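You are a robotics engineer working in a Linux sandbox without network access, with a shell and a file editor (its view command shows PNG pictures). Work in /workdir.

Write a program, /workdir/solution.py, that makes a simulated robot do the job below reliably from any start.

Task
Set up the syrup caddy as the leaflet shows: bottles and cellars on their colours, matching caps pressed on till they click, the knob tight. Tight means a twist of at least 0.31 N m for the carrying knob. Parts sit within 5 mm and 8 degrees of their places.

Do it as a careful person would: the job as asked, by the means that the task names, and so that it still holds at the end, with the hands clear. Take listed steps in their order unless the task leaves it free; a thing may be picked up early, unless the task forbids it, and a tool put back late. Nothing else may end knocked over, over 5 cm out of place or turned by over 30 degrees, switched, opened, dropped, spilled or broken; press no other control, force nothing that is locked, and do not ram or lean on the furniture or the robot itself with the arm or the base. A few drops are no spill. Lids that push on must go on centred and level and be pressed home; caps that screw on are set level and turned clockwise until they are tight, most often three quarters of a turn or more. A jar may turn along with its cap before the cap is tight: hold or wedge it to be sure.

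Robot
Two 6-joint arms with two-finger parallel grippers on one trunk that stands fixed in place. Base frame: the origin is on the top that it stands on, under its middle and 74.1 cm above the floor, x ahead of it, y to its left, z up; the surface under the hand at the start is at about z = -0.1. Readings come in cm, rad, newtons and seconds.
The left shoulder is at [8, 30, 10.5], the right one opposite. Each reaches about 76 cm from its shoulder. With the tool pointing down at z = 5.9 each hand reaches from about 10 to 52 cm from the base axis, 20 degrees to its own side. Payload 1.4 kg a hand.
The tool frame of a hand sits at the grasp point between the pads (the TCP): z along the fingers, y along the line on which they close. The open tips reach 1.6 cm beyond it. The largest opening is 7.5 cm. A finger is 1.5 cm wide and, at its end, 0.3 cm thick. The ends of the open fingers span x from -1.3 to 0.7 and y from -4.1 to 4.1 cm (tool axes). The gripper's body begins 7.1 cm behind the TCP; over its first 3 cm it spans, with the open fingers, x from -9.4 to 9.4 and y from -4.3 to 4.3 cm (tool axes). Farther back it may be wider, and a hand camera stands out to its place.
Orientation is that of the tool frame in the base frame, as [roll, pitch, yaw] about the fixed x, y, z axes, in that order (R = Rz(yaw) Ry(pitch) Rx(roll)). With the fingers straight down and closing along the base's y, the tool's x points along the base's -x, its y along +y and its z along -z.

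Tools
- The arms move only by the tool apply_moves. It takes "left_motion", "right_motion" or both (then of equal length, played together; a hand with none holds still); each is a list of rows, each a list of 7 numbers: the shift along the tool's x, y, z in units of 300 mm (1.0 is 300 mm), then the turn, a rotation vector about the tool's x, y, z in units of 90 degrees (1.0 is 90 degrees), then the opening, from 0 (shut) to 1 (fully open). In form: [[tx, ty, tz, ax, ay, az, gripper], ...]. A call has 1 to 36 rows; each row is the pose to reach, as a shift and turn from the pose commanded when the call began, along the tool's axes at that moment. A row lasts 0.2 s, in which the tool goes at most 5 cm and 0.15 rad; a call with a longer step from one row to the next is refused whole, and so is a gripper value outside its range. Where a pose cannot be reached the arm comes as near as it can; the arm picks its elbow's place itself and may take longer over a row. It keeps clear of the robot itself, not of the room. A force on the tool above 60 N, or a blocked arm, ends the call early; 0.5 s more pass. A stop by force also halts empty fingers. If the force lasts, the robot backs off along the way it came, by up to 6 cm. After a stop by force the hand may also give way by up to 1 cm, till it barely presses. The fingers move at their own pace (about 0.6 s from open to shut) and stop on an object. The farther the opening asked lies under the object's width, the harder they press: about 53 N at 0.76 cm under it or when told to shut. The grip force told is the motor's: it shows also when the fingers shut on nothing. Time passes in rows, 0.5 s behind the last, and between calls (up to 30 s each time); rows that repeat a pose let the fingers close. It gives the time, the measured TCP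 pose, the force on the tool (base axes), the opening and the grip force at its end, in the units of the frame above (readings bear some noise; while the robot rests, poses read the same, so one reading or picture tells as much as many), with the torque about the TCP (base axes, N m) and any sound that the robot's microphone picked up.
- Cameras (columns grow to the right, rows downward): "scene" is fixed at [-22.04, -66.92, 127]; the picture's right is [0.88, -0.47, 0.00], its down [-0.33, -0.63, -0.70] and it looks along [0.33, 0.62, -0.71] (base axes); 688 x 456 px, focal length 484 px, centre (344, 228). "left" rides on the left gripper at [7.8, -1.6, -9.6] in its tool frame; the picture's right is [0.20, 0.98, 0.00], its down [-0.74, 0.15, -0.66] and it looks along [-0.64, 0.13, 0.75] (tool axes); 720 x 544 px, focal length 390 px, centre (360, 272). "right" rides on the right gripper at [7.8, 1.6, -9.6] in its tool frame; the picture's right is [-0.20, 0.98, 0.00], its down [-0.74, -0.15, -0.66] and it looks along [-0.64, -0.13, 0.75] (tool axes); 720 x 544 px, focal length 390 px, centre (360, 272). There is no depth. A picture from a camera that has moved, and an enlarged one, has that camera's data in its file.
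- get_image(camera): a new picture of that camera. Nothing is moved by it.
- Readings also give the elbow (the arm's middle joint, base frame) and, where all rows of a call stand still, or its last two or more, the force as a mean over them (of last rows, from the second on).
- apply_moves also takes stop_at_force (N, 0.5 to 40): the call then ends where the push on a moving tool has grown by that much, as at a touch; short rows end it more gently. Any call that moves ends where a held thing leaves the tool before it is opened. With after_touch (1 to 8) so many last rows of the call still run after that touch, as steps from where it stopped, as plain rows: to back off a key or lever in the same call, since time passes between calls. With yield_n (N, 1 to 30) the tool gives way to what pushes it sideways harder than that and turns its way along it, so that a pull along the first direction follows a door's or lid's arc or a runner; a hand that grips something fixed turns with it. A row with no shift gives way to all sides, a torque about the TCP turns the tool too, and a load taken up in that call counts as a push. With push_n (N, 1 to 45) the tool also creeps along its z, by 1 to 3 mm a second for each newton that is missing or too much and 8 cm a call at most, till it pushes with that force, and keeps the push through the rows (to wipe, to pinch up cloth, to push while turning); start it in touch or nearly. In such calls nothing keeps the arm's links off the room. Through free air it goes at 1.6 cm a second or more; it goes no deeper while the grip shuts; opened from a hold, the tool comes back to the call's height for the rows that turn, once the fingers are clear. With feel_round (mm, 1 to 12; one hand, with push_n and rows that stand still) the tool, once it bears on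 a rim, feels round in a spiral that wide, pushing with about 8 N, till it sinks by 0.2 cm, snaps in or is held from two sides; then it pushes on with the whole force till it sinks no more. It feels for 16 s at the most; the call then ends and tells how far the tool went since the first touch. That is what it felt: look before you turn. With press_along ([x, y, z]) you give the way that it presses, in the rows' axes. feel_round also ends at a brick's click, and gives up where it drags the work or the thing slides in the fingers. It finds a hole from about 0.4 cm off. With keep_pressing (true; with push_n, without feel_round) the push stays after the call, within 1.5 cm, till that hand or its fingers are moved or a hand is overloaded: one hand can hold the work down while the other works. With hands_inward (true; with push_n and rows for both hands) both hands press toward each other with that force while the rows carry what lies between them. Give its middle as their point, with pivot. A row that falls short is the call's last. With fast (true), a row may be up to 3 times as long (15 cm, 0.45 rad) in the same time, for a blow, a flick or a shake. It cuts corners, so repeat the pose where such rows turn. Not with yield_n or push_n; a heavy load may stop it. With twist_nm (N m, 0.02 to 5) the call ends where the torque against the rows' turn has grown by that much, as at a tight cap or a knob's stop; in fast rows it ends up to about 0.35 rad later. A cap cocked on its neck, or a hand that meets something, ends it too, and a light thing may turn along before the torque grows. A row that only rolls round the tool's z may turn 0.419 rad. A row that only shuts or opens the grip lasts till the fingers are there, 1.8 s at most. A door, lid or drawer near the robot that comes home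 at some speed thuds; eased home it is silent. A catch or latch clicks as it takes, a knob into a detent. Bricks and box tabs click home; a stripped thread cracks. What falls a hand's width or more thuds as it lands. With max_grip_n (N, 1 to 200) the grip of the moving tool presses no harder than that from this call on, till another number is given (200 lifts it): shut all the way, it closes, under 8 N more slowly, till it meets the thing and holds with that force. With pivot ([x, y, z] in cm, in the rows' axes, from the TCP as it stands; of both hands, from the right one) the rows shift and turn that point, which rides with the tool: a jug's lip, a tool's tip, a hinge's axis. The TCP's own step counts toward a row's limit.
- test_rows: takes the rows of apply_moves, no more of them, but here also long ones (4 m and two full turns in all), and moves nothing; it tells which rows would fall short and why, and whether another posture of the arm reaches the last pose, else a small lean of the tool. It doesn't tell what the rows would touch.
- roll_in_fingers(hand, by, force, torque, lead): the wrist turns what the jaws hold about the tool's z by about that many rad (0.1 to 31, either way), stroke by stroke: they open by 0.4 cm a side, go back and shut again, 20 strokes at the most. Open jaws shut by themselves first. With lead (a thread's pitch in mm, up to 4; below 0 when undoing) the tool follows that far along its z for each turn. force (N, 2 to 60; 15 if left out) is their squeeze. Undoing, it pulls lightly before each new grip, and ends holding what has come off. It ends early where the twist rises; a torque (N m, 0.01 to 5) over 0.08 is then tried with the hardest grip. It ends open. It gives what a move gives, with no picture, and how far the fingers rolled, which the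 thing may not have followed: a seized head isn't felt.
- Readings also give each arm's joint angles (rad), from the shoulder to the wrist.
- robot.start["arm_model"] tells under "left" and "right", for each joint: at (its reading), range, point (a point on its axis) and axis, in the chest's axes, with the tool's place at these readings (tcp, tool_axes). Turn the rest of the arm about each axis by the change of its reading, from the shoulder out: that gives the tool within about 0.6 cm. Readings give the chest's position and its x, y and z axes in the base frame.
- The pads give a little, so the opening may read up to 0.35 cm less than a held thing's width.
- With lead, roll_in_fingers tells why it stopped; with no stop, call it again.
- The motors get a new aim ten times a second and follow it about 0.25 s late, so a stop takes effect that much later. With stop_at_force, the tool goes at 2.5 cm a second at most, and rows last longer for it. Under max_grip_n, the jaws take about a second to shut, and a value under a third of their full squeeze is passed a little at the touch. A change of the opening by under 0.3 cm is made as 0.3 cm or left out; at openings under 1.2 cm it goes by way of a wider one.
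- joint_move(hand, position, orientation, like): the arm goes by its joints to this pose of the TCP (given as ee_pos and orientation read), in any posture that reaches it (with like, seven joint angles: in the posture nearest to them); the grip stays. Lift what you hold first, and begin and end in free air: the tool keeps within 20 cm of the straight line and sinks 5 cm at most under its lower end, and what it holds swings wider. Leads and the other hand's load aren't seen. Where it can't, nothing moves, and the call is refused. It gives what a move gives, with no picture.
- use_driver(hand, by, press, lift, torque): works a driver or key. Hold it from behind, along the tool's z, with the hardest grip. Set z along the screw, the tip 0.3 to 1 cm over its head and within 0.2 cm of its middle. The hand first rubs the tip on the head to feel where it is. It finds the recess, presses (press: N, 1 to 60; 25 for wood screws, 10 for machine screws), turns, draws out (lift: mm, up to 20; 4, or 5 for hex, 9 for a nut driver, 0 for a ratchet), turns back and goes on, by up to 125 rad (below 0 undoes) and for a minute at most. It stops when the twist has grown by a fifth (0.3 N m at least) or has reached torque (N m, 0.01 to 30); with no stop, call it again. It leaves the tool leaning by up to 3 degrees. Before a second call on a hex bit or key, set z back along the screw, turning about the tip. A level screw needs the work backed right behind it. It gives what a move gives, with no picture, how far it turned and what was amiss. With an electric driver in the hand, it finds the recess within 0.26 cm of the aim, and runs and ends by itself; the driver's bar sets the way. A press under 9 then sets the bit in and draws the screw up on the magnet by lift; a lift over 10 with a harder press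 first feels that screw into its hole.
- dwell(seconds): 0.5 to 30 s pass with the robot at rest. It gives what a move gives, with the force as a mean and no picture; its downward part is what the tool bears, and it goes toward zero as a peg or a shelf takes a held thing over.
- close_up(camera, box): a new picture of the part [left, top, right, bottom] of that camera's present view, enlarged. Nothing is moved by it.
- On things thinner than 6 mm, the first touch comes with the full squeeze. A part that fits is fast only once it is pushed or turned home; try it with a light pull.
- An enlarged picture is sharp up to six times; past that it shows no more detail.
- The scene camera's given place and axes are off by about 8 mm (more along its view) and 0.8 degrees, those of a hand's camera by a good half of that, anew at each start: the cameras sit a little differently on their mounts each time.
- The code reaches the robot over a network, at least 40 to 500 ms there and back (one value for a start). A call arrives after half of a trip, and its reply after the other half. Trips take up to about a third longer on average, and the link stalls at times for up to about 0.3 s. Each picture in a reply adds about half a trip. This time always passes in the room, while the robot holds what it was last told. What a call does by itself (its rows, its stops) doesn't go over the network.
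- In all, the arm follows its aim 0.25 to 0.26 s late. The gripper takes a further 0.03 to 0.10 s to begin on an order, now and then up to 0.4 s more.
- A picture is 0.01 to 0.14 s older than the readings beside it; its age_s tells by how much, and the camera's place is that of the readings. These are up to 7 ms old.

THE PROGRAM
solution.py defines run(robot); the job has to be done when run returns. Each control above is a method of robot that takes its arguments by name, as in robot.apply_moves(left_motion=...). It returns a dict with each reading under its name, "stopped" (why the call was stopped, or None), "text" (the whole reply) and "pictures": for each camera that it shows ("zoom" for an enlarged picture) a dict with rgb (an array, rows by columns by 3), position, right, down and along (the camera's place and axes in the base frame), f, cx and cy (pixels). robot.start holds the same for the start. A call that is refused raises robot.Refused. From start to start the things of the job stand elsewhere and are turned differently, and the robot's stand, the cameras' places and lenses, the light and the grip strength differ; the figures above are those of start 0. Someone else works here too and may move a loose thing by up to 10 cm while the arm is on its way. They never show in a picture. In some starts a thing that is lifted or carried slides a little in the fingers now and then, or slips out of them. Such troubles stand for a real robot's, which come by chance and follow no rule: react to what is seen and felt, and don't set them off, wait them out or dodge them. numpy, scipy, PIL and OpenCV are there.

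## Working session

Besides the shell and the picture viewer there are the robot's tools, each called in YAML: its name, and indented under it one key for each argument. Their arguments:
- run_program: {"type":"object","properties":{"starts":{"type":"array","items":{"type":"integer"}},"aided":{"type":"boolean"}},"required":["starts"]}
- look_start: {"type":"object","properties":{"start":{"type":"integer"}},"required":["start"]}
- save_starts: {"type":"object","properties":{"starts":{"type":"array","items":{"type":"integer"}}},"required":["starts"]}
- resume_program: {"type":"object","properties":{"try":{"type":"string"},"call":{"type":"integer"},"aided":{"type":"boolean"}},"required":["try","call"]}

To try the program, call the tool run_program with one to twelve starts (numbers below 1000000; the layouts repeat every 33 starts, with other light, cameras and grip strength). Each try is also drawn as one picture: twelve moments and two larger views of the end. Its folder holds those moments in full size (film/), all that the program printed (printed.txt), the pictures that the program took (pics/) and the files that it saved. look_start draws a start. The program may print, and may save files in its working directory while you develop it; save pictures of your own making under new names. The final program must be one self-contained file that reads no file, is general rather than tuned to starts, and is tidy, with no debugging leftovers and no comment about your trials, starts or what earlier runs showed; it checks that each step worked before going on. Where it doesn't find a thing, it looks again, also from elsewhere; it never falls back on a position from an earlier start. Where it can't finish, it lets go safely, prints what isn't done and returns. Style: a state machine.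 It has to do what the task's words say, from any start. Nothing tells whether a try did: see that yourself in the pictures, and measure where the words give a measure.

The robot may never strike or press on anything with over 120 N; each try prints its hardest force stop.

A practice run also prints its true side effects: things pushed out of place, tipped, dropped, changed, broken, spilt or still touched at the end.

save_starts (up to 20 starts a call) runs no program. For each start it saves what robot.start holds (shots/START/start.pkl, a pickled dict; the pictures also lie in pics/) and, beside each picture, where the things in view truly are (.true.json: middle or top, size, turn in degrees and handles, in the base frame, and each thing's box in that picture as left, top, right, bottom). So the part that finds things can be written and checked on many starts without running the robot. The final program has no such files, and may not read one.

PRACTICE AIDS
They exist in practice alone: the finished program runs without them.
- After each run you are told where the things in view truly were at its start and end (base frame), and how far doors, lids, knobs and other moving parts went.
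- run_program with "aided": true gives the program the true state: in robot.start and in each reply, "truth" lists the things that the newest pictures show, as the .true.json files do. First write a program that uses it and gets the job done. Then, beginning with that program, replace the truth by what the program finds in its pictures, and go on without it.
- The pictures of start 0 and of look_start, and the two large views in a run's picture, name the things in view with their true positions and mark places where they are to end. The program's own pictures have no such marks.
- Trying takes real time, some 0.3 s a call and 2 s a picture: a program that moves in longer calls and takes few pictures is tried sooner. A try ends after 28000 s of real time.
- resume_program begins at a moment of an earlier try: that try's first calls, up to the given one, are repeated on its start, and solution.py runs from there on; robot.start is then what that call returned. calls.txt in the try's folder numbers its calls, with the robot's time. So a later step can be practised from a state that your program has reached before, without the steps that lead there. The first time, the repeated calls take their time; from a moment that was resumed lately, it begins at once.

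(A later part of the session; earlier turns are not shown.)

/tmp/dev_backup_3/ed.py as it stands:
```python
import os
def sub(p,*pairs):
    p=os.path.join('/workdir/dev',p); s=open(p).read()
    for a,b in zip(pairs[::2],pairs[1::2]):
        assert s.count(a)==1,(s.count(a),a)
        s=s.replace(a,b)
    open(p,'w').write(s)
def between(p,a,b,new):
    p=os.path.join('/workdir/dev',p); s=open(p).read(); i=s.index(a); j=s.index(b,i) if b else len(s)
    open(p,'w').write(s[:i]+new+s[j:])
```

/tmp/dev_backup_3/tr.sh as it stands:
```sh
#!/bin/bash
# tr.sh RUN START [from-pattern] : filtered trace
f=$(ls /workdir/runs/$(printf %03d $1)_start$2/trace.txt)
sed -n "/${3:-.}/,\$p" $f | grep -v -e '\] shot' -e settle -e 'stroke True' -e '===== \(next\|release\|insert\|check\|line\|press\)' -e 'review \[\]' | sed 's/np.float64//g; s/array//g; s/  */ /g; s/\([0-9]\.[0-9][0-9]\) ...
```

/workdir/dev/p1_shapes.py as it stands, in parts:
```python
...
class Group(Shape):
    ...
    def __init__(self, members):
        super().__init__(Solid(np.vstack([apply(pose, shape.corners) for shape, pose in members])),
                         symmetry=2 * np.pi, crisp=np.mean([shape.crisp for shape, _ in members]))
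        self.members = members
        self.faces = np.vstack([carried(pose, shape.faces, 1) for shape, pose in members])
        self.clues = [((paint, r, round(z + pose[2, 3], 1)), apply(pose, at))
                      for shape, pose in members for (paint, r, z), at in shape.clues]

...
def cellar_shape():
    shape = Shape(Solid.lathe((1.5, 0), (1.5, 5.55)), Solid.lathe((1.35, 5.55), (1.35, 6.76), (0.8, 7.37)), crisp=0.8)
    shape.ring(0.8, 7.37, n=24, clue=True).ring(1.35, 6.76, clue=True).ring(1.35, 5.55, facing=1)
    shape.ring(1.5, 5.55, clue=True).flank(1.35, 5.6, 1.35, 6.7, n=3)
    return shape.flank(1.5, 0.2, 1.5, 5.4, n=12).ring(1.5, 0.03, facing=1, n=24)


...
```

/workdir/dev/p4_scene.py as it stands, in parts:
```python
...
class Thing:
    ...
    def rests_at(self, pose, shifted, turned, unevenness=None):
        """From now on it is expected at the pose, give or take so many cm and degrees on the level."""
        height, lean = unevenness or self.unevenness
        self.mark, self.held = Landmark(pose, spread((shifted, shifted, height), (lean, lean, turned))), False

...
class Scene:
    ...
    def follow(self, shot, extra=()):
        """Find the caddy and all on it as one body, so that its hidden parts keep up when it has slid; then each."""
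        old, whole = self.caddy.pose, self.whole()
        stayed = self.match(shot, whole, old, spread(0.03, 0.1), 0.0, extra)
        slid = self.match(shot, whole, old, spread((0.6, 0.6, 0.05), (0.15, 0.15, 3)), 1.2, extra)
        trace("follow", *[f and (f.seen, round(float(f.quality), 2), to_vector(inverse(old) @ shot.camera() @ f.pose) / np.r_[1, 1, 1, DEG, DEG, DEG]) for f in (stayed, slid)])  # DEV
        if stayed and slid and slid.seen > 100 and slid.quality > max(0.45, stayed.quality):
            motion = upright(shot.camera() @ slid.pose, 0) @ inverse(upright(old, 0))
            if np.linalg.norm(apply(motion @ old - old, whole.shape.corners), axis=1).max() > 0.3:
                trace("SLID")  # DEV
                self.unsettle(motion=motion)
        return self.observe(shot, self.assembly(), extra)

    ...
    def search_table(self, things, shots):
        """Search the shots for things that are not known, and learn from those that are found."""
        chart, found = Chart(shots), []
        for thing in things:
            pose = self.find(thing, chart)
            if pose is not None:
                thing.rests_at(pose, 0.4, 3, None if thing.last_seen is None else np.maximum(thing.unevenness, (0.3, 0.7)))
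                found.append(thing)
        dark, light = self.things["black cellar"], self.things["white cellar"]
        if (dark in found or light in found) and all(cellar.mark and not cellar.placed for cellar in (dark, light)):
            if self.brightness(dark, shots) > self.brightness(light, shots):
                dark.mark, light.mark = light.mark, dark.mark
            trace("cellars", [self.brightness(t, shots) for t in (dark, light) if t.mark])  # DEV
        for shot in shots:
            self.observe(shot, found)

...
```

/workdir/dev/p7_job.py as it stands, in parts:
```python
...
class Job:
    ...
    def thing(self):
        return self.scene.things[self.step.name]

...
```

```bash
cd /workdir/dev; python - <<'EOF'
from ed import *
sub('p4_scene.py','''                thing.rests_at(pose, 0.4, 3, None if thing.last_seen is None else np.maximum(thing.unevenness, (0.3, 0.7)))
''','''                thing.rests_at(pose, 0.4, 3, None if thing.last_seen is None else (0.3, thing.unevenness[1] + 0.5))
''')
EOF
python build.py dev; ./tr.sh 24 0 "===== screw" | head -60
```

```text
2198 lines
[178|362|58] ===== screw knob
[183|370|58] centre 118 0.77 [0.05 0.29] [0.15 0.23] -0.05 [25.86 0.89 -0.1 27. 0. ]
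[197|398|58] centre 118 0.81 [ 0.03 -0.04] [-0.02 0.02] -0.03 [25.86 0.89 -0.1 27. 0. ]
[211|425|58] centre 119 0.81 [-0.01 0.05] [0.13 0.08] -0.05 [25.86 0.89 -0.1 27. 0. ]
[225|452|58] centre 118 0.87 [-0.05 0. ] [ 0.07 -0.18] -0.03 [25.85 0.88 -0.1 26. 0. ]
[239|479|58] centre 118 0.84 [-0.12 0.02] [ 0.01 -0.05] -0.00 [25.85 0.88 -0.1 26. 0. ]
[253|506|58] centre 118 0.84 [-0.03 -0.05] [ 0.04 -0.14] -0.04 [25.75 0.88 -0.1 26. 0. ]
[267|533|59] centre 118 0.86 [-0.01 -0.02] [-0.01 -0.12] -0.00 [25.65 0.88 -0.1 26. 0. ]
[281|560|59] centre 119 0.87 [0.02 0. ] [ 0.05 -0.05] -0.03 [25.65 0.88 -0.1 26. 0. ]
[298|591|59] centre 118 0.86 [-0.03 -0.02] [ 0.08 -0.03] -0.04 [25.65 0.88 -0.1 26. 0. ]
[321|630|59] centre 118 0.86 [-0.04 -0. ] [-0.05 -0.06] -0.01 [25.65 0.88 -0.1 26. 0. ]
[344|669|59] centre 111 0.89 [0.01 0.06] [-0.02 -0.04] -0.03 [25.65 0.88 -0.1 26. 0. ]
[367|707|60] centre 102 0.87 [-0.04 -0.01] [-0.12 0.06] -0.07 [25.65 0.78 -0.1 26. 0. ]
[385|738|60] stroke False 0.00 [ 0.11 -0.05 -0.02] 0.31 [0.7 1.7 3.2] 3.42
[389|742|60] centre 110 0.86 [ 0.02 -0. ] [-0. 0.07] -0.08 [25.65 0.78 -0.1 26. 0. ]
[391|745|60] ===== tighten knob
[392|747|60] tighten 3.00 0.24 [ 0.02 -0.1 -0.17] [-0.5 -1.2 7.7] [0.83 0.62 2.45] 3.44
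[393|749|60] tighten 6.00 0.36 [ 0.05 -0.11 -0.19] [ 0. -0.2 6.3] [0.93 0.88 3.25] 3.44
[394|750|60] tighten 9.00 0.36 [ 0.02 -0.03 -0.19] [ 0.2 -0.7 6.2] [0.72 0.73 2.98] 3.44
[395|752|60] tighten 12.00 0.48 [ 0.1 -0.04 -0.15] [ 0.3 -0.1 6.5] [0.62 0.91 3.67] 3.44
[396|753|60] tighten 15.00 0.44 [ 0.07 0.01 -0.16] [ 0.2 -0.6 8.2] [1.09 0.96 3.73] 3.44
[397|755|60] tighten 18.00 0.46 [-0.03 0.07 -0.16] [-0.2 -0.3 6.3] [1.27 0.85 3.37] 3.44
[398|756|60] tighten 21.00 0.44 [ 0.02 0.09 -0.16] [0.4 0.5 7.8] [1.34 0.79 3.44] 3.44
[409|780|69] find caddy [(0.68, [25.7, 0.9]), (0.0, [27.4, -2.4]), (0.2, [25.0, 1.4]), (0.16, [26.3, 0.4]), (0.16, [25.8, 0.1]), (0.18, [25.5, 1.7]), (0.0, [24.2, -2.8]), (0.0, [56.3, -7.7])]
[409|780|69] assembly [25.7 0.91] 17.11 [25.53 1.03 -0.1 17. 0. ]
[410|780|70] follow None None
[410|780|70] check False [-0. -0. -0.01] 0.11 [25.6 1. 13. -1. 0. ] [25.53 1.03 -0.1 17. 0. ]
[413|796|71] follow (364, 0.85, ([-0.13, 0.07, 0. , 0.06, 0.04, 0.1 ])) (364, 0.85, ([-0.13, 0.08, -0. , 0.08, 0.05, 0.13]))
[413|796|71] check (97, 0.89) [-0. 0. -0.01] 0.16 [25.6 1. 13. -1. 0. ] [25.53 1.03 -0.1 17. 0. ]
[413|796|71] ===== pick green bottle
[413|796|72] grasp left rank 0 score -0.36 tilt 8 take -0.12 set -0.20 slide 0.0 False
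[416|804|72] hover (100, 0.88) [ 0.03 0.02 0.01 -0. 0. 0. ]
[419|810|72] gripped 4.51 4.60 31.20 [-0.08 0.06 -0.27]
[422|815|72] in hand (89, 0.76, ([-0.05, 0.03, -0.01, -0.15, -0.07, 0.02])) (89, 0.74, ([-0.05, 0.03, -0.01, -0.18, -0.09, 0.1 ])) [ 30.4 5.8 5. -19. 1. ]
[422|815|73] follow (198, 0.97, ([-0.12, -0.02, -0. , -0.1 , 0.08, -0.08])) (199, 0.97, ([-0.12, -0.02, -0. , -0.12, 0.09, -0.09]))
[425|819|73] in hand (89, 0.74, ([-0. , -0. , 0. , 0.03, -0.01, -0. ])) (89, 0.74, ([-0. , -0. , 0. , 0.03, -0. , -0.01])) [ 30.3 5.6 5.1 -19. 1. ]
[425|819|73] follow (196, 0.94, ([-0.02, 0.01, -0.01, -0.11, 0.07, 0.02])) (196, 0.95, ([-0.02, 0.01, -0.01, -0.12, 0.07, 0.03]))
[429|826|73] peck 0 [0. 0.] [ 0.05 -0.06 0.34] [-0.1 -0.02 -0.59] [-0.7 1.2 0.4]
[430|828|73] down 0.00 [ 0.14 -0.12 0.04] [0.5 1.2 0.2]
[433|830|74] follow (295, 0.52, ([ 0.05, 0.01, 0.03, -0.14, 0.2 , -0.27])) (295, 0.58, ([ 0.05, 0.03, 0.01, -0.15, 0.2 , -0.47]))
[433|830|74] check (102, 0.70) [ 0.07 -0.06 -0.03] 0.28 [ 30.5 5.6 1.1 -19. 0. ] [25.53 1.03 -0.1 17. 0. ]
[433|830|74] ===== pick blue bottle
[433|830|75] grasp left rank 0 score -0.29 tilt 8 take -0.14 set -0.11 slide 0.0 False
[435|838|75] hover (102, 0.98) [ 0.06 0.02 -0.03 -0. 0. 0. ]
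[437|842|75] gripped 4.50 4.60 31.60 [0.15 0.03 0.04]
[440|850|77] in hand (93, 0.93, ([ 0.05, 0.11, -0.13, 0.44, -0.15, -0.04])) (93, 0.9, ([ 0.06, 0.1 , -0.14, 0.37, -0.14, -0.21])) [ 19.2 2.4 5.2 -176. 0. ]
[440|850|77] follow (282, 0.78, ([ 0.01, 0.02, 0.1 , -0.03, -0.09, 0.02])) (277, 0.79, ([ 0.01, 0.02, 0.1 , 0.03, -0.16, -0. ]))
[443|854|77] in hand (94, 0.85, ([ 0. , -0. , -0.01, -0.09, -0.05, -0.09])) (93, 0.87, ([ 0. , -0. , -0.01, -0.05, -0.1 , 0.03])) [ 19. 2.2 4.9 -177. 0. ]
[443|854|77] follow (264, 0.93, ([-0.05, -0.04, 0.02, 0.03, -0.08, -0.09])) (265, 0.94, ([-0.05, -0.04, 0.02, 0.03, -0.08, -0.11]))
[447|861|78] peck 0 [0. 0.] [-0.06 0. 0.37] [-0.08 -0.09 -0.49] [0.8 0.4 0.8]
[448|862|78] down 0.00 [-0.07 -0.01 0.25] [-0.5 0.1 0.1]
[451|865|78] follow (357, 0.71, ([ 0.05, 0.02, 0.02, 0.04, -0.02, 0.03])) (357, 0.71, ([ 0.05, 0.02, 0.02, 0.04, -0.03, 0.04]))
[451|865|78] check (100, 0.73) [-0.01 -0.12 0.01] 0.42 [ 19.1 2.1 1.1 -176. 0. ] [25.53 1.03 -0.1 17. 0. ]
[451|865|78] ===== pick red bottle
[451|865|79] grasp left rank 0 score -0.47 tilt 8 take -0.14 set -0.29 slide 0.0 False
[453|871|79] hover (102, 1.00) [ 0.07 0.01 0. -0. 0. 0. ]
[456|877|79] gripped 4.51 4.60 26.00 [0.02 0.04 0.04]
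[459|883|80] in hand (92, 0.99, ([-0.06, 0. , -0.04, 0.46, -0.02, -0.1 ])) (92, 0.99, ([-0.05, 0. , -0.04, 0.45, -0.02, -0.31])) [ 32.6 -0.1 4.8 -71. 1. ]
[459|883|80] follow (167, 0.62, ([-0.05, -0.03, -0.02, 0.01, -0.19, -0.37])) (164, 0.73, ([-0.07, 0.01, -0.01, 0.11, -0.13, -0.68]))
[462|887|81] in hand (92, 1.04, ([-0. , -0. , 0. , 0.03, 0.02, -0.01])) (92, 1.04, ([-0. , -0. , 0. , 0.02, 0.02, -0.02])) [ 32.3 -0.2 5.4 -71. 0. ]
```

```bash
cd /workdir/dev; python - <<'EOF'
from ed import *
sub('p1_shapes.py','crisp=np.mean([shape.crisp for shape, _ in members]))','crisp=0.8)')
sub('p4_scene.py','max(0.45, stayed.quality)','max(0.5, stayed.quality)')
EOF
python build.py dev
```

```text
2198 lines
```

run_program:
  starts: [1,4,5,7,9,14,16,17,18,19,36,39]
  aided: true

```text
start 1: the program ran to its end; ended at 1168 s after 622 calls; force stops 0; side effects: none; picture: runs/025_start1/film.png
truly, at the start (base frame, cm): syrup caddy base middle [21.2, 6.8, 7.2], turned -3.0 degrees; maple syrup bottle middle [36.2, 27.9, 5.2], turned -84.0 degrees; cherry syrup bottle middle [34.7, 41.8, 5.2], turned -84.0 degrees; blueberry syrup bottle middle [35.5, 34.8, 5.2], turned -84.0 degrees; apple syrup bottle middle [28.8, 37.7, 5.2], turned -84.0 degrees; guide plate middle [38.0, -15.3, 2.9], turned -82.0 degrees; short spacer middle [23.4, -12.1, 1.7], turned 59.0 degrees; long spacer middle [27.5, -19.8, 3.4], turned 127.0 degrees; hotcake sign middle [21.5, -22.2, 4.1], turned -82.0 degrees; yellow pour cap middle [18.5, 27.7, 2.0], turned 82.0 degrees; red pour cap middle [24.3, 26.6, 2.0], turned -84.0 degrees; blue pour cap middle [23.5, 33.6, 2.0], turned -84.0 degrees; green pour cap middle [29.9, 30.2, 2.0], turned -84.0 degrees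; grey drying tray middle [26.5, 33.9, 0.5], turned -84.0 degrees; brown drying tray middle [31.3, -16.3, 0.8], turned -82.0 degrees; teal t-shirt middle [26.4, -40.7, 2.2], its own corners (two of the hem, then the upper outer ends) [[23.6, -35.9, 0.3], [27.0, -41.0, 0.1], [20.6, -44.6, 0.1], [37.4, -35.1, 0.1]], the middle of its top edge [30.4, -44.9, 0.2], 22% lying open
truly, at the end (base frame, cm): syrup caddy base middle [21.4, 6.8, 7.2], turned -22.0 degrees; maple syrup bottle middle [14.6, 5.5, 6.0], turned 119.0 degrees; cherry syrup bottle middle [25.4, 1.1, 6.0], turned -106.0 degrees; blueberry syrup bottle middle [16.8, 11.3, 6.0], turned -1.0 degrees; apple syrup bottle middle [27.6, 6.6, 6.0], turned -61.0 degrees; small salt cellar middle [19.7, 2.2, 4.9], turned 127.0 degrees; small pepper cellar middle [22.6, 9.8, 4.9], turned 89.0 degrees; guide plate middle [21.1, 6.0, 5.4], turned -22.0 degrees; long spacer middle [21.1, 6.0, 10.0], turned 167.0 degrees; hotcake sign middle [24.0, 13.1, 4.9], turned -22.0 degrees; yellow pour cap middle [14.6, 5.5, 11.2], turned -105.0 degrees; red pour cap middle [25.4, 1.1, 11.2], turned -98.0 degrees; blue pour cap middle [16.8, 11.3, 11.2], turned -166.0 degrees; green pour cap middle [27.6, 6.6, 11.2], turned -98.0 degrees; carrying knob middle [21.1, 6.0, 15.0], turned 24.0 degrees; teal t-shirt middle [26.4, -40.7, 2.2], its own corners (two of the hem, then the upper outer ends) [[23.6, -35.9, 0.3], [27.0, -41.0, 0.1], [20.6, -44.6, 0.1], [37.4, -35.1, 0.1]], the middle of its top edge [30.4, -44.9, 0.2], 22% lying open
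The knob is tight: 0.39 N m.
The caddy is set up.

start 4: the program ran to its end; ended at 1079 s after 595 calls; force stops 0; side effects: none; picture: runs/025_start4/film.png
truly, at the start (base frame, cm): syrup caddy base middle [26.3, -12.2, 7.1], turned -176.0 degrees; maple syrup bottle middle [39.9, 9.4, 5.0], turned -82.0 degrees; cherry syrup bottle middle [39.7, 22.6, 5.0], turned -79.0 degrees; blueberry syrup bottle middle [38.9, 16.3, 5.0], turned -82.0 degrees; apple syrup bottle middle [32.2, 18.9, 5.0], turned -82.0 degrees; small salt cellar middle [20.7, 20.9, 3.9], turned 113.0 degrees; small pepper cellar middle [22.5, 8.7, 3.9], turned -63.0 degrees; guide plate middle [43.4, -32.5, 2.7], turned -82.0 degrees; short spacer middle [30.1, -24.4, 1.5], turned 32.0 degrees; long spacer middle [33.6, -29.6, 3.3], turned -102.0 degrees; hotcake sign middle [26.9, -39.4, 4.0], turned -82.0 degrees; yellow pour cap middle [26.1, 21.6, 1.9], turned -82.0 degrees; red pour cap middle [28.0, 7.7, 1.9], turned -82.0 degrees; green pour cap middle [33.5, 11.5, 1.9], turned -82.0 degrees; carrying knob middle [30.8, -40.5, 2.2], turned -3.0 degrees; brown drying tray middle [36.7, -33.5, 0.6], turned -82.0 degrees
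truly, at the end (base frame, cm): syrup caddy base middle [26.3, -12.1, 7.1], turned -177.0 degrees; maple syrup bottle middle [32.0, -7.8, 5.8], turned -94.0 degrees; cherry syrup bottle middle [20.2, -8.6, 5.8], turned -107.0 degrees; blueberry syrup bottle middle [32.3, -14.0, 5.8], turned -57.0 degrees; small salt cellar middle [26.0, -7.2, 4.7], turned 41.0 degrees; small pepper cellar middle [26.4, -15.5, 4.7], turned -44.0 degrees; guide plate middle [26.2, -11.3, 5.2], turned 3.0 degrees; long spacer middle [26.3, -11.2, 9.8], turned -84.0 degrees; hotcake sign middle [26.6, -19.0, 4.8], turned 4.0 degrees; yellow pour cap middle [32.0, -7.8, 11.1], turned -109.0 degrees; blue pour cap middle [32.3, -14.0, 11.1], turned -139.0 degrees; green pour cap middle [20.3, -14.9, 11.1], turned -103.0 degrees; carrying knob middle [26.2, -11.3, 14.8], turned 42.0 degrees; red napkin middle [20.9, 41.1, 1.2], its own corners [[16.9, 43.4, -0.1], [14.2, 34.3, 1.1], [21.0, 26.6, 0.0], [31.3, 50.4, -0.1]], 37% lying open; teal t-shirt middle [32.2, -59.5, 2.0], its own corners (two of the hem, then the upper outer ends) [[29.2, -54.8, 0.1], [32.8, -59.8, 0.0], [26.5, -63.6, -0.1], [43.0, -53.6, 0.0]], the middle of its top edge [36.3, -63.5, 0.0], 22% lying open; grey drying tray middle [30.0, 15.1, 0.4], turned -82.0 degrees
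The knob is tight: 0.53 N m.
The caddy is set up.

start 5: the program ran to its end; ended at 974 s after 495 calls; force stops 0; side effects: none; picture: runs/025_start5/film.png
truly, at the start (base frame, cm): syrup caddy base middle [21.0, 12.6, 6.5], turned -173.0 degrees; maple syrup bottle middle [35.8, 31.8, 4.4], turned -76.0 degrees; cherry syrup bottle middle [32.3, 45.4, 4.4], turned -76.0 degrees; blueberry syrup bottle middle [34.0, 38.6, 4.4], turned -76.0 degrees; apple syrup bottle middle [27.1, 40.4, 4.4], turned -76.0 degrees; small salt cellar middle [14.3, 34.2, 3.3], turned 89.0 degrees; small pepper cellar middle [22.7, 29.7, 3.3], turned 41.0 degrees; guide plate middle [39.7, -4.3, 2.1], turned -79.0 degrees; short spacer middle [26.9, -6.9, 0.9], turned 54.0 degrees; long spacer middle [29.8, -12.5, 2.7], turned -159.0 degrees; hotcake sign middle [28.3, -19.2, 3.4], turned -76.0 degrees; yellow pour cap middle [18.5, 44.1, 1.3], turned 134.0 degrees; red pour cap middle [16.9, 24.7, 1.3], turned -73.0 degrees; blue pour cap middle [12.3, 42.4, 1.3], turned -101.0 degrees; green pour cap middle [19.7, 37.0, 1.3], turned -54.0 degrees; carrying knob middle [34.1, -21.5, 1.6], turned 26.0 degrees
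truly, at the end (base frame, cm): syrup caddy base middle [21.1, 12.6, 6.5], turned -174.0 degrees; maple syrup bottle middle [35.8, 31.8, 4.4], turned -76.0 degrees; cherry syrup bottle middle [32.3, 45.4, 4.4], turned -76.0 degrees; blueberry syrup bottle middle [34.0, 38.6, 4.4], turned -76.0 degrees; apple syrup bottle middle [27.1, 40.4, 4.4], turned -76.0 degrees; small salt cellar middle [20.7, 17.6, 4.1], turned 113.0 degrees; small pepper cellar middle [21.3, 9.5, 4.1], turned -24.0 degrees; guide plate middle [21.0, 13.4, 4.6], turned -174.0 degrees; long spacer middle [21.0, 13.5, 9.3], turned -135.0 degrees; hotcake sign middle [28.3, -19.2, 3.4], turned -76.0 degrees; yellow pour cap middle [18.5, 44.1, 1.3], turned 134.0 degrees; red pour cap middle [16.9, 24.7, 1.3], turned -73.0 degrees; blue pour cap middle [12.3, 42.4, 1.3], turned -101.0 degrees; green pour cap middle [19.7, 37.0, 1.3], turned -54.0 degrees; carrying knob middle [21.0, 13.4, 14.3], turned 87.0 degrees; grey drying tray middle [25.3, 36.4, -0.2], turned -76.0 degrees
pick: things are not where they were
pick: things are not where they were
pick: things are not where they were
pick: things are not where they were
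The knob is tight: 0.57 N m.
check: the right arm fell short
recover: the right arm fell short
recover: the right arm fell short
recover: the right arm fell short
recover: the right arm fell short
recover: the right arm fell short
recover: the right arm fell short
recover: the right arm fell short
recover: the right arm fell short
recover: the right arm fell short
recover: the right arm fell short
recover: the right arm fell short
Not done: the green bottle is not in its place.
Not done: the blue bottle is not in its place.
Not done: the red bottle is not in its place.
Not done: the yellow bottle is not in its place.
Not done: the green cap is not in its place.
Not done: the blue cap is not in its place.
Not done: the red cap is not in its place.
Not done: the yellow cap is not in its place.
Not done: the sign is not in its place.

start 7: the program ran to its end; ended at 1148 s after 617 calls; force stops 0; side effects: none; picture: runs/025_start7/film.png
truly, at the start (base frame, cm): syrup caddy base middle [20.7, -12.0, 6.6], turned -162.0 degrees; maple syrup bottle middle [38.8, 8.2, 4.6], turned -85.0 degrees; cherry syrup bottle middle [39.1, 23.9, 4.6], turned -129.0 degrees; blueberry syrup bottle middle [38.2, 15.2, 4.6], turned -85.0 degrees; apple syrup bottle middle [31.6, 18.1, 4.6], turned -85.0 degrees; small salt cellar middle [18.9, 17.5, 3.5], turned -85.0 degrees; small pepper cellar middle [19.6, 9.6, 3.5], turned -85.0 degrees; guide plate middle [40.2, -33.8, 2.3], turned -85.0 degrees; long spacer middle [29.7, -34.0, 2.8], turned -165.0 degrees; hotcake sign middle [23.4, -39.8, 3.5], turned -85.0 degrees; yellow pour cap middle [25.4, 19.4, 1.4], turned 1.0 degrees; red pour cap middle [26.8, 7.2, 1.4], turned -85.0 degrees;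 blue pour cap middle [26.2, 14.1, 1.4], turned -85.0 degrees; green pour cap middle [32.5, 10.7, 1.4], turned -85.0 degrees; carrying knob middle [29.5, -41.3, 1.7], turned -85.0 degrees; brown drying tray middle [33.4, -34.4, 0.2], turned -85.0 degrees
truly, at the end (base frame, cm): syrup caddy base middle [18.1, -11.0, 6.6], turned 167.0 degrees; maple syrup bottle middle [24.7, -8.6, 5.4], turned 4.0 degrees; cherry syrup bottle middle [13.1, -5.9, 5.4], turned 174.0 degrees; blueberry syrup bottle middle [23.4, -14.5, 5.4], turned -58.0 degrees; small salt cellar middle [19.2, -6.1, 4.3], turned -157.0 degrees; small pepper cellar middle [17.3, -14.2, 4.3], turned -83.0 degrees; guide plate middle [18.4, -10.2, 4.8], turned -13.0 degrees; long spacer middle [18.4, -10.2, 9.4], turned -170.0 degrees; hotcake sign middle [16.5, -17.7, 4.3], turned -12.0 degrees; yellow pour cap middle [24.7, -8.6, 10.6], turned 22.0 degrees; red pour cap middle [13.1, -5.9, 10.6], turned -46.0 degrees; blue pour cap middle [23.4, -14.5, 10.6], turned -172.0 degrees; green pour cap middle [11.8, -12.0, 10.6], turned 14.0 degrees; carrying knob middle [18.3, -10.2, 14.4], turned -33.0 degrees; red napkin middle [21.5, 40.9, 0.8], its own corners [[17.5, 43.4, -0.6], [14.4, 34.4, 0.7], [20.8, 26.4, -0.5], [32.3, 49.6, -0.6]], 37% lying open; teal t-shirt middle [27.6, -60.2, 1.6], its own corners (two of the hem, then the upper outer ends) [[24.9, -55.4, -0.3], [28.3, -60.5, -0.5], [21.8, -64.0, -0.5], [38.7, -54.8, -0.5]], the middle of its top edge [31.5, -64.4, -0.4], 22% lying open
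The knob is tight: 0.66 N m.
insert: the blue bottle jams on its way in
The caddy is set up.

start 9: the program ran to its end; ended at 1208 s after 589 calls; force stops 0; side effects: none; picture: runs/025_start9/film.png
truly, at the start (base frame, cm): syrup caddy base middle [29.5, 5.3, 6.3], turned -85.0 degrees; maple syrup bottle middle [44.5, 23.5, 4.2], turned -85.0 degrees; cherry syrup bottle middle [43.4, 37.5, 4.2], turned -85.0 degrees; blueberry syrup bottle middle [46.2, 31.5, 4.2], turned 9.0 degrees; apple syrup bottle middle [37.0, 38.0, 4.2], turned -79.0 degrees; small salt cellar middle [23.1, 37.7, 3.1], turned 117.0 degrees; small pepper cellar middle [30.1, 30.2, 3.1], turned -98.0 degrees; guide plate middle [45.7, -18.5, 1.9], turned -85.0 degrees; short spacer middle [26.6, -13.8, 0.7], turned -143.0 degrees; long spacer middle [34.4, -19.5, 2.5], turned -85.0 degrees; hotcake sign middle [28.8, -24.4, 3.2], turned -85.0 degrees; yellow pour cap middle [31.4, 36.5, 1.1], turned -85.0 degrees; red pour cap middle [32.5, 22.5, 1.1], turned -85.0 degrees; blue pour cap middle [24.5, 19.7, 1.1], turned 74.0 degrees; green pour cap middle [38.3, 26.0, 1.1], turned -85.0 degrees; carrying knob middle [35.6, -24.6, 1.4], turned 144.0 degrees
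truly, at the end (base frame, cm): syrup caddy base middle [29.5, 5.3, 6.3], turned -86.0 degrees; maple syrup bottle middle [25.3, 11.0, 5.0], turned -114.0 degrees; cherry syrup bottle middle [26.1, -0.8, 5.0], turned 166.0 degrees; blueberry syrup bottle middle [31.2, 11.3, 5.0], turned 118.0 degrees; apple syrup bottle middle [32.1, -0.6, 5.0], turned -128.0 degrees; small salt cellar middle [24.7, 5.1, 3.9], turned -56.0 degrees; small pepper cellar middle [32.5, 5.4, 3.9], turned -56.0 degrees; guide plate middle [28.7, 5.2, 4.4], turned -86.0 degrees; long spacer middle [28.6, 5.2, 9.1], turned -58.0 degrees; hotcake sign middle [36.4, 5.7, 4.0], turned -86.0 degrees; yellow pour cap middle [25.3, 11.0, 10.3], turned -160.0 degrees; red pour cap middle [26.1, -0.8, 10.3], turned 143.0 degrees; blue pour cap middle [31.2, 11.3, 10.3], turned 108.0 degrees; green pour cap middle [32.1, -0.6, 10.3], turned -134.0 degrees; carrying knob middle [28.7, 5.2, 14.1], turned -165.0 degrees; teal t-shirt middle [33.0, -44.8, 1.2], its own corners (two of the hem, then the upper outer ends) [[30.2, -40.0, -0.7], [33.6, -45.2, -0.8], [27.1, -48.6, -0.9], [44.1, -39.5, -0.8]], the middle of its top edge [36.8, -49.1, -0.8], 22% lying open
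The knob is tight: 0.58 N m.
The caddy is set up.

start 14: the program ran to its end; ended at 1803 s after 874 calls; force stops 0; side effects: none; picture: runs/025_start14/film.png
truly, at the start (base frame, cm): syrup caddy base middle [41.4, -1.1, 6.3], turned 97.0 degrees; maple syrup bottle middle [47.8, 16.2, 4.3], turned -94.0 degrees; cherry syrup bottle middle [48.8, 30.2, 4.3], turned -94.0 degrees; blueberry syrup bottle middle [48.3, 23.2, 4.3], turned -94.0 degrees; apple syrup bottle middle [42.2, 27.1, 4.3], turned -94.0 degrees; small salt cellar middle [30.8, 27.4, 3.2], turned -161.0 degrees; small pepper cellar middle [30.9, 22.2, 3.2], turned 80.0 degrees; guide plate middle [42.8, -25.5, 2.0], turned -94.0 degrees; long spacer middle [31.5, -24.8, 2.5], turned -94.0 degrees; hotcake sign middle [25.2, -28.8, 3.2], turned -94.0 degrees; yellow pour cap middle [36.8, 31.0, 1.1], turned -94.0 degrees; red pour cap middle [31.6, 15.4, 1.1], turned -92.0 degrees; blue pour cap middle [36.3, 24.0, 1.1], turned -94.0 degrees; green pour cap middle [42.0, 19.6, 1.1], turned -94.0 degrees; carrying knob middle [29.5, -34.3, 1.4], turned 140.0 degrees; grey drying tray middle [39.3, 23.8, -0.4], turned -94.0 degrees
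truly, at the end (base frame, cm): syrup caddy base middle [41.4, -1.1, 6.3], turned 97.0 degrees; maple syrup bottle middle [44.6, -8.4, 6.0], turned -38.0 degrees; cherry syrup bottle middle [44.5, 5.2, 5.1], turned -179.0 degrees; blueberry syrup bottle middle [39.8, -7.5, 5.1], turned -73.0 degrees; apple syrup bottle middle [38.3, 4.8, 5.1], turned -147.0 degrees; small salt cellar middle [46.3, -0.4, 4.0], turned 114.0 degrees; small pepper cellar middle [38.2, -1.4, 4.0], turned -17.0 degrees; guide plate middle [42.2, -1.0, 4.4], turned -83.0 degrees; long spacer middle [42.2, -1.0, 9.1], turned -100.0 degrees; hotcake sign middle [25.2, -28.8, 3.2], turned -94.0 degrees; yellow pour cap middle [42.3, -11.3, 9.8], turned -83.0 degrees; red pour cap middle [44.5, 5.2, 10.3], turned -63.0 degrees; blue pour cap middle [39.8, -7.5, 10.3], turned -138.0 degrees; green pour cap middle [38.3, 4.8, 10.3], turned -140.0 degrees; carrying knob middle [42.3, -1.0, 14.1], turned -148.0 degrees; teal t-shirt middle [26.3, -49.6, 1.2], its own corners (two of the hem, then the upper outer ends) [[24.3, -44.4, -0.6], [26.8, -50.1, -0.8], [19.9, -52.5, -0.8], [38.0, -46.0, -0.8]], the middle of its top edge [29.5, -54.4, -0.8], 22% lying open
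The knob is tight: 0.53 N m.
press: stopped in row 10 (right hand): the arm was blocked; the commanded pose is now the measured one
press: stopped in row 10 (left hand): the arm was blocked; the commanded pose is now the measured one
press: the yellow cap did not click
press: stopped in row 7 (right hand): the arm was blocked (hand on something outside); the commanded pose is now the measured one
pick: the fingers did not get the yellow cap
pick: the yellow cap was not found
pick: the yellow cap was not found
pick: the yellow cap was not found
pick: the yellow cap was not found
pick: the yellow cap was not found
Not done: the yellow cap is not in its place.
Not done: the sign is not in its place.

start 16: the program ran to its end; ended at 2054 s after 914 calls; force stops 0; side effects: none; picture: runs/025_start16/film.png
truly, at the start (base frame, cm): syrup caddy base middle [26.4, 8.1, 7.2], turned 8.0 degrees; maple syrup bottle middle [42.0, 27.7, 5.2], turned -79.0 degrees; cherry syrup bottle middle [39.3, 41.5, 5.2], turned -79.0 degrees; blueberry syrup bottle middle [40.6, 34.6, 5.2], turned -79.0 degrees; apple syrup bottle middle [29.3, 40.5, 5.2], turned -152.0 degrees; small salt cellar middle [21.2, 34.8, 4.1], turned -79.0 degrees; small pepper cellar middle [24.1, 28.4, 4.1], turned -165.0 degrees; guide plate middle [45.8, -9.8, 2.9], turned -81.0 degrees; long spacer middle [37.4, -18.0, 3.4], turned -78.0 degrees; hotcake sign middle [32.5, -23.7, 4.1], turned -78.0 degrees; yellow pour cap middle [22.2, 40.2, 2.0], turned 122.0 degrees; red pour cap middle [29.7, 23.2, 2.0], turned 170.0 degrees; blue pour cap middle [28.9, 32.2, 2.0], turned -79.0 degrees; green pour cap middle [34.5, 33.7, 2.0], turned 107.0 degrees; carrying knob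 middle [42.0, -25.1, 2.3], turned -132.0 degrees; red napkin middle [21.2, 58.2, 1.4], its own corners [[17.0, 60.3, 0.0], [14.8, 51.0, 1.3], [22.2, 43.8, 0.1], [30.9, 68.1, 0.0]], 37% lying open
truly, at the end (base frame, cm): syrup caddy base middle [26.4, 8.1, 7.2], turned 7.0 degrees; maple syrup bottle middle [21.0, 3.7, 6.0], turned 153.0 degrees; cherry syrup bottle middle [32.7, 4.8, 6.0], turned 115.0 degrees; apple syrup bottle middle [32.0, 10.9, 6.0], turned 169.0 degrees; small salt cellar middle [27.0, 3.3, 4.9], turned -111.0 degrees; small pepper cellar middle [26.1, 11.4, 4.9], turned 104.0 degrees; guide plate middle [26.5, 7.3, 5.4], turned 6.0 degrees; long spacer middle [26.5, 7.3, 10.0], turned -108.0 degrees; hotcake sign middle [32.5, -23.7, 4.1], turned -78.0 degrees; yellow pour cap middle [24.2, 30.2, 2.7], turned -154.0 degrees; red pour cap middle [32.7, 4.8, 11.2], turned 110.0 degrees; green pour cap middle [32.0, 10.9, 11.2], turned 82.0 degrees; carrying knob middle [26.5, 7.3, 15.0], turned -108.0 degrees; red napkin middle [21.1, 58.2, 1.5], its own corners [[17.0, 60.3, 0.0], [14.8, 51.1, 2.1], [22.2, 43.8, 0.1], [31.1, 68.1, 0.0]], 37% lying open; teal t-shirt middle [38.7, -41.5, 2.1], its own corners (two of the hem, then the upper outer ends) [[35.4, -37.0, 0.3], [39.3, -41.7, 0.1], [33.3, -45.9, 0.1], [49.1, -34.9, 0.1]], the middle of its top edge [43.0, -45.2, 0.1], 22% lying open; grey drying tray middle [33.7, 27.7, 1.9], turned -77.0 degrees
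pick: things are not where they were
pick: things are not where they were
The knob is tight: 0.54 N m.
pick: things are not where they were
pick: the yellow cap was not found
pick: the yellow cap was not found
pick: the yellow cap was not found
pick: the yellow cap was not found
pick: the yellow cap was not found
pick: the yellow cap was not found
pick: the yellow cap was not found
pick: the yellow cap was not found
Not done: the yellow cap is not in its place.
Not done: the sign is not in its place.

start 17: the program ran to its end; ended at 1333 s after 638 calls; force stops 0; side effects: none; picture: runs/025_start17/film.png
truly, at the start (base frame, cm): syrup caddy base middle [29.4, 4.0, 6.6], turned -105.0 degrees; maple syrup bottle middle [41.7, 21.1, 4.5], turned -91.0 degrees; cherry syrup bottle middle [42.0, 35.1, 4.5], turned -91.0 degrees; blueberry syrup bottle middle [41.8, 28.1, 4.5], turned -91.0 degrees; apple syrup bottle middle [35.6, 31.7, 4.5], turned -91.0 degrees; small salt cellar middle [24.7, 36.0, 3.4], turned 34.0 degrees; small pepper cellar middle [29.0, 19.4, 3.4], turned 118.0 degrees; guide plate middle [39.5, -26.7, 2.2], turned 1.0 degrees; short spacer middle [29.5, -14.0, 1.0], turned 135.0 degrees; long spacer middle [20.0, -15.6, 2.8], turned 43.0 degrees; hotcake sign middle [20.6, -26.9, 3.5], turned -89.0 degrees; yellow pour cap middle [30.0, 35.4, 1.4], turned -91.0 degrees; red pour cap middle [21.7, 30.1, 1.4], turned -149.0 degrees; blue pour cap middle [27.5, 26.4, 1.4], turned -3.0 degrees; green pour cap middle [35.8, 19.7, 1.4], turned -171.0 degrees; carrying knob middle [26.6, -28.8, 1.7], turned -89.0 degrees
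truly, at the end (base frame, cm): syrup caddy base middle [29.4, 4.0, 6.6], turned -105.0 degrees; maple syrup bottle middle [27.3, 10.7, 5.3], turned -137.0 degrees; cherry syrup bottle middle [24.1, -0.8, 5.3], turned 163.0 degrees; blueberry syrup bottle middle [33.0, 9.2, 5.3], turned 66.0 degrees; apple syrup bottle middle [29.9, -2.3, 5.3], turned -144.0 degrees; small salt cellar middle [24.7, 5.4, 4.2], turned -146.0 degrees; small pepper cellar middle [32.3, 3.1, 4.2], turned 170.0 degrees; guide plate middle [28.6, 4.2, 4.7], turned 74.0 degrees; long spacer middle [28.5, 4.2, 9.3], turned 102.0 degrees; hotcake sign middle [36.1, 2.2, 4.3], turned -105.0 degrees; yellow pour cap middle [27.3, 10.7, 10.6], turned 27.0 degrees; red pour cap middle [24.1, -0.8, 10.6], turned 59.0 degrees; blue pour cap middle [33.0, 9.2, 10.6], turned 19.0 degrees; green pour cap middle [29.9, -2.3, 10.6], turned -153.0 degrees; carrying knob middle [28.6, 4.2, 14.3], turned -19.0 degrees; teal t-shirt middle [23.1, -45.7, 1.5], its own corners (two of the hem, then the upper outer ends) [[20.9, -40.6, -0.4], [23.7, -46.1, -0.5], [16.9, -48.8, -0.6], [34.7, -41.6, -0.5]], the middle of its top edge [26.5, -50.3, -0.5], 22% lying open
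The knob is tight: 0.60 N m.
insert: the green bottle jams on its way in
pick: stopped in row 6 (left hand): the held thing left the tool; the commanded pose is now the measured one
The caddy is set up.

start 18: the program ran to its end; ended at 1143 s after 632 calls; force stops 0; side effects: none; picture: runs/025_start18/film.png
truly, at the start (base frame, cm): syrup caddy base middle [23.0, -23.2, 7.1], turned -113.0 degrees; maple syrup bottle middle [44.7, -10.9, 5.0], turned -103.0 degrees; cherry syrup bottle middle [47.9, 2.7, 5.0], turned -103.0 degrees; blueberry syrup bottle middle [46.3, -4.1, 5.0], turned -103.0 degrees; apple syrup bottle middle [40.9, 0.7, 5.0], turned -103.0 degrees; small salt cellar middle [29.5, 6.2, 3.9], turned 31.0 degrees; small pepper cellar middle [28.7, -3.3, 3.9], turned -136.0 degrees; guide plate middle [32.8, -50.7, 2.7], turned -104.0 degrees; short spacer middle [23.3, -42.6, 1.5], turned 11.0 degrees; long spacer middle [18.0, -56.3, 3.3], turned -151.0 degrees; hotcake sign middle [14.9, -50.9, 4.0], turned -104.0 degrees; yellow pour cap middle [36.2, 5.4, 1.9], turned -103.0 degrees; red pour cap middle [33.0, -8.2, 1.9], turned -103.0 degrees; blue pour cap middle [34.6, -1.4, 1.9], turned -103.0 degrees; green pour cap middle [39.5, -6.6, 1.9], turned -103.0 degrees; red napkin middle [39.4, 25.4, 1.3], its own corners [[36.5, 29.1, -0.1], [30.6, 21.6, 1.2], [34.2, 11.9, 0.0], [52.5, 30.2, -0.1]], 37% lying open
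truly, at the end (base frame, cm): syrup caddy base middle [22.4, -22.7, 7.1], turned -118.0 degrees; maple syrup bottle middle [21.6, -15.6, 5.8], turned -24.0 degrees; cherry syrup bottle middle [16.0, -26.3, 5.8], turned -146.0 degrees; blueberry syrup bottle middle [27.0, -18.5, 5.8], turned -138.0 degrees; apple syrup bottle middle [21.7, -28.9, 5.8], turned 106.0 degrees; small salt cellar middle [18.2, -20.7, 4.7], turned -24.0 degrees; small pepper cellar middle [25.3, -24.1, 4.7], turned 99.0 degrees; guide plate middle [21.7, -22.3, 5.2], turned -117.0 degrees; long spacer middle [21.7, -22.4, 9.9], turned -73.0 degrees; hotcake sign middle [14.9, -50.9, 4.0], turned -104.0 degrees; yellow pour cap middle [36.2, 5.4, 1.9], turned -103.0 degrees; red pour cap middle [16.0, -26.3, 11.2], turned 155.0 degrees; blue pour cap middle [27.0, -18.5, 11.1], turned -113.0 degrees; green pour cap middle [21.7, -28.9, 11.1], turned 169.0 degrees; carrying knob middle [21.7, -22.3, 14.9], turned -126.0 degrees; brown drying tray middle [26.2, -49.1, 0.6], turned -104.0 degrees
The knob is tight: 0.55 N m.
press: the right arm fell short
press: the right arm fell short
press: the right arm fell short
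press: the right arm fell short
press: the right arm fell short
press: the right arm fell short
press: the right arm fell short
press: the right arm fell short
press: the right arm fell short
Not done: the red cap is not fastened.
Not done: the yellow cap is not in its place.
Not done: the sign is not in its place.

start 19: the program ran to its end; ended at 1165 s after 611 calls; force stops 0; side effects: none; picture: runs/025_start19/film.png
truly, at the start (base frame, cm): syrup caddy base middle [36.6, -2.2, 6.4], turned 178.0 degrees; maple syrup bottle middle [48.3, 14.2, 4.3], turned -96.0 degrees; cherry syrup bottle middle [49.8, 28.2, 4.3], turned -96.0 degrees; blueberry syrup bottle middle [49.1, 21.2, 4.3], turned -96.0 degrees; apple syrup bottle middle [43.2, 25.3, 4.3], turned -96.0 degrees; small salt cellar middle [30.0, 24.6, 3.2], turned 92.0 degrees; small pepper cellar middle [28.6, 15.5, 3.2], turned 29.0 degrees; guide plate middle [41.7, -27.3, 2.0], turned -96.0 degrees; short spacer middle [30.2, -22.3, 0.8], turned -110.0 degrees; long spacer middle [24.6, -22.7, 2.6], turned 112.0 degrees; hotcake sign middle [24.0, -29.9, 3.3], turned -96.0 degrees; yellow pour cap middle [36.4, 30.6, 1.2], turned 165.0 degrees; red pour cap middle [39.4, 13.0, 1.2], turned 79.0 degrees; blue pour cap middle [37.1, 22.5, 1.2], turned -96.0 degrees; green pour cap middle [42.7, 17.9, 1.2], turned -96.0 degrees; carrying knob middle [27.7, -33.4, 1.5], turned 173.0 degrees
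truly, at the end (base frame, cm): syrup caddy base middle [36.6, -2.3, 6.4], turned 178.0 degrees; maple syrup bottle middle [42.7, 1.4, 5.1], turned -84.0 degrees; cherry syrup bottle middle [30.8, 1.8, 5.1], turned -137.0 degrees; blueberry syrup bottle middle [42.5, -4.7, 5.1], turned -119.0 degrees; apple syrup bottle middle [30.5, -4.0, 5.1], turned 141.0 degrees; small salt cellar middle [36.9, 2.6, 4.0], turned 22.0 degrees; small pepper cellar middle [36.3, -5.6, 4.0], turned 56.0 degrees; guide plate middle [36.6, -1.5, 4.5], turned -3.0 degrees; long spacer middle [36.6, -1.5, 9.1], turned 98.0 degrees; yellow pour cap middle [42.7, 1.4, 10.4], turned -130.0 degrees; red pour cap middle [30.8, 1.8, 10.4], turned 114.0 degrees; blue pour cap middle [42.5, -4.7, 10.4], turned -121.0 degrees; green pour cap middle [30.5, -4.0, 10.4], turned 167.0 degrees; carrying knob middle [36.7, -1.5, 14.1], turned -109.0 degrees; teal t-shirt middle [24.3, -50.8, 1.3], its own corners (two of the hem, then the upper outer ends) [[22.5, -45.5, -0.6], [24.9, -51.2, -0.7], [17.8, -53.4, -0.8], [36.2, -47.6, -0.7]], the middle of its top edge [27.3, -55.7, -0.7], 22% lying open; red napkin middle [37.6, 49.6, 0.5], its own corners [[34.2, 52.8, -0.8], [29.4, 44.6, 0.4], [34.2, 35.5, -0.7], [49.9, 56.1, -0.8]], 37% lying open
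The knob is tight: 0.45 N m.
The caddy is set up.

start 36: the program ran to its end; ended at 1112 s after 607 calls; force stops 0; side effects: none; picture: runs/025_start36/film.png
truly, at the start (base frame, cm): syrup caddy base middle [32.2, -0.9, 6.4], turned 86.0 degrees; maple syrup bottle middle [44.1, 14.4, 4.3], turned -98.0 degrees; cherry syrup bottle middle [46.0, 28.3, 4.3], turned -98.0 degrees; blueberry syrup bottle middle [45.1, 21.3, 4.3], turned -98.0 degrees; apple syrup bottle middle [39.3, 25.6, 4.3], turned -98.0 degrees; small pepper cellar middle [25.8, 15.0, 3.2], turned -165.0 degrees; guide plate middle [36.5, -26.9, 2.0], turned -98.0 degrees; short spacer middle [18.4, -22.7, 0.8], turned 68.0 degrees; long spacer middle [24.1, -17.2, 2.6], turned 112.0 degrees; yellow pour cap middle [34.1, 29.8, 1.2], turned -98.0 degrees; red pour cap middle [24.6, 21.5, 1.2], turned -71.0 degrees; blue pour cap middle [33.2, 22.9, 1.2], turned -98.0 degrees; green pour cap middle [38.6, 18.1, 1.2], turned -98.0 degrees; grey drying tray middle [36.1, 22.5, -0.3], turned -98.0 degrees; brown drying tray middle [29.8, -26.0, -0.1], turned -98.0 degrees; red napkin middle [34.7, 50.1, 0.6], its own corners [[31.4, 53.4, -0.8], [26.4, 45.4, 0.5], [30.9, 36.1, -0.7], [47.2, 56.2, -0.8]], 37% lying open
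truly, at the end (base frame, cm): syrup caddy base middle [32.3, -1.0, 6.4], turned 86.0 degrees; maple syrup bottle middle [35.6, -7.0, 5.1], turned -123.0 degrees; cherry syrup bottle middle [36.5, 4.9, 5.1], turned -6.0 degrees; blueberry syrup bottle middle [29.6, -6.6, 5.1], turned -92.0 degrees; apple syrup bottle middle [30.3, 5.4, 5.1], turned -72.0 degrees; small salt cellar middle [36.9, -1.3, 4.0], turned -71.0 degrees; small pepper cellar middle [28.9, -0.7, 4.0], turned 78.0 degrees; guide plate middle [33.1, -1.0, 4.5], turned -94.0 degrees; long spacer middle [33.0, -1.0, 9.2], turned 161.0 degrees; hotcake sign middle [25.5, -0.5, 4.1], turned -94.0 degrees; yellow pour cap middle [35.6, -7.0, 10.4], turned 144.0 degrees; red pour cap middle [36.5, 4.9, 10.4], turned -30.0 degrees; blue pour cap middle [29.6, -6.6, 10.4], turned 175.0 degrees; green pour cap middle [30.3, 5.4, 10.4], turned -145.0 degrees; carrying knob middle [33.1, -1.0, 14.2], turned -7.0 degrees; teal t-shirt middle [18.4, -49.8, 1.3], its own corners (two of the hem, then the upper outer ends) [[16.8, -44.5, -0.6], [19.0, -50.3, -0.7], [11.9, -52.2, -0.8], [30.4, -47.0, -0.7]], the middle of its top edge [21.3, -54.8, -0.7], 22% lying open
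The knob is tight: 0.51 N m.
The caddy is set up.

start 39: the program ran to its end; ended at 1478 s after 638 calls; force stops 0; side effects: none; picture: runs/025_start39/film.png
truly, at the start (base frame, cm): syrup caddy base middle [38.7, 6.4, 7.1], turned 86.0 degrees; maple syrup bottle middle [41.4, 25.7, 5.1], turned -81.0 degrees; cherry syrup bottle middle [39.3, 39.6, 5.1], turned -81.0 degrees; blueberry syrup bottle middle [40.3, 32.7, 5.1], turned -81.0 degrees; apple syrup bottle middle [33.6, 35.1, 5.1], turned -81.0 degrees; small salt cellar middle [20.3, 30.4, 4.0], turned 95.0 degrees; small pepper cellar middle [23.6, 24.6, 4.0], turned 13.0 degrees; guide plate middle [51.5, -24.0, 2.7], turned 105.0 degrees; short spacer middle [38.1, -13.5, 1.6], turned 23.0 degrees; long spacer middle [31.5, -21.9, 3.3], turned 77.0 degrees; hotcake sign middle [28.2, -23.1, 4.0], turned -83.0 degrees; yellow pour cap middle [27.4, 37.7, 1.9], turned -81.0 degrees; red pour cap middle [29.6, 23.9, 1.9], turned -81.0 degrees; green pour cap middle [35.0, 27.8, 1.9], turned -81.0 degrees; carrying knob middle [33.4, -26.8, 2.2], turned 87.0 degrees; grey drying tray middle [31.4, 31.3, 0.4], turned -81.0 degrees
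truly, at the end (base frame, cm): syrup caddy base middle [38.1, 6.4, 7.1], turned 85.0 degrees; maple syrup bottle middle [41.3, 0.3, 5.9], turned -113.0 degrees; cherry syrup bottle middle [42.4, 12.1, 5.9], turned -11.0 degrees; small salt cellar middle [42.7, 6.2, 4.8], turned 79.0 degrees; guide plate middle [38.9, 6.4, 5.3], turned 85.0 degrees; long spacer middle [38.8, 6.4, 9.9], turned -165.0 degrees; yellow pour cap middle [41.3, 0.3, 11.1], turned 178.0 degrees; red pour cap middle [42.4, 12.1, 11.1], turned 13.0 degrees; blue pour cap middle [35.3, 0.6, 11.1], turned -25.0 degrees; green pour cap middle [36.4, 12.6, 11.1], turned -138.0 degrees; carrying knob middle [38.9, 6.4, 14.9], turned 148.0 degrees; teal t-shirt middle [33.1, -43.4, 2.0], its own corners (two of the hem, then the upper outer ends) [[30.2, -38.6, 0.2], [33.8, -43.7, 0.0], [27.4, -47.3, 0.0], [44.0, -37.7, 0.0]], the middle of its top edge [37.2, -47.5, 0.0], 22% lying open; red napkin middle [23.7, 57.4, 1.3], its own corners [[19.7, 59.8, -0.1], [16.8, 50.8, 1.2], [23.6, 42.9, 0.0], [34.3, 66.5, -0.1]], 37% lying open; grey drying tray middle [31.4, 31.3, 0.4], turned -81.0 degrees; brown drying tray middle [38.1, -17.4, 0.7], turned -83.0 degrees
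The knob is tight: 0.52 N m.
pick: stopped in row 5 (left hand): the held thing left the tool; the commanded pose is now the measured one
The caddy is set up.
```

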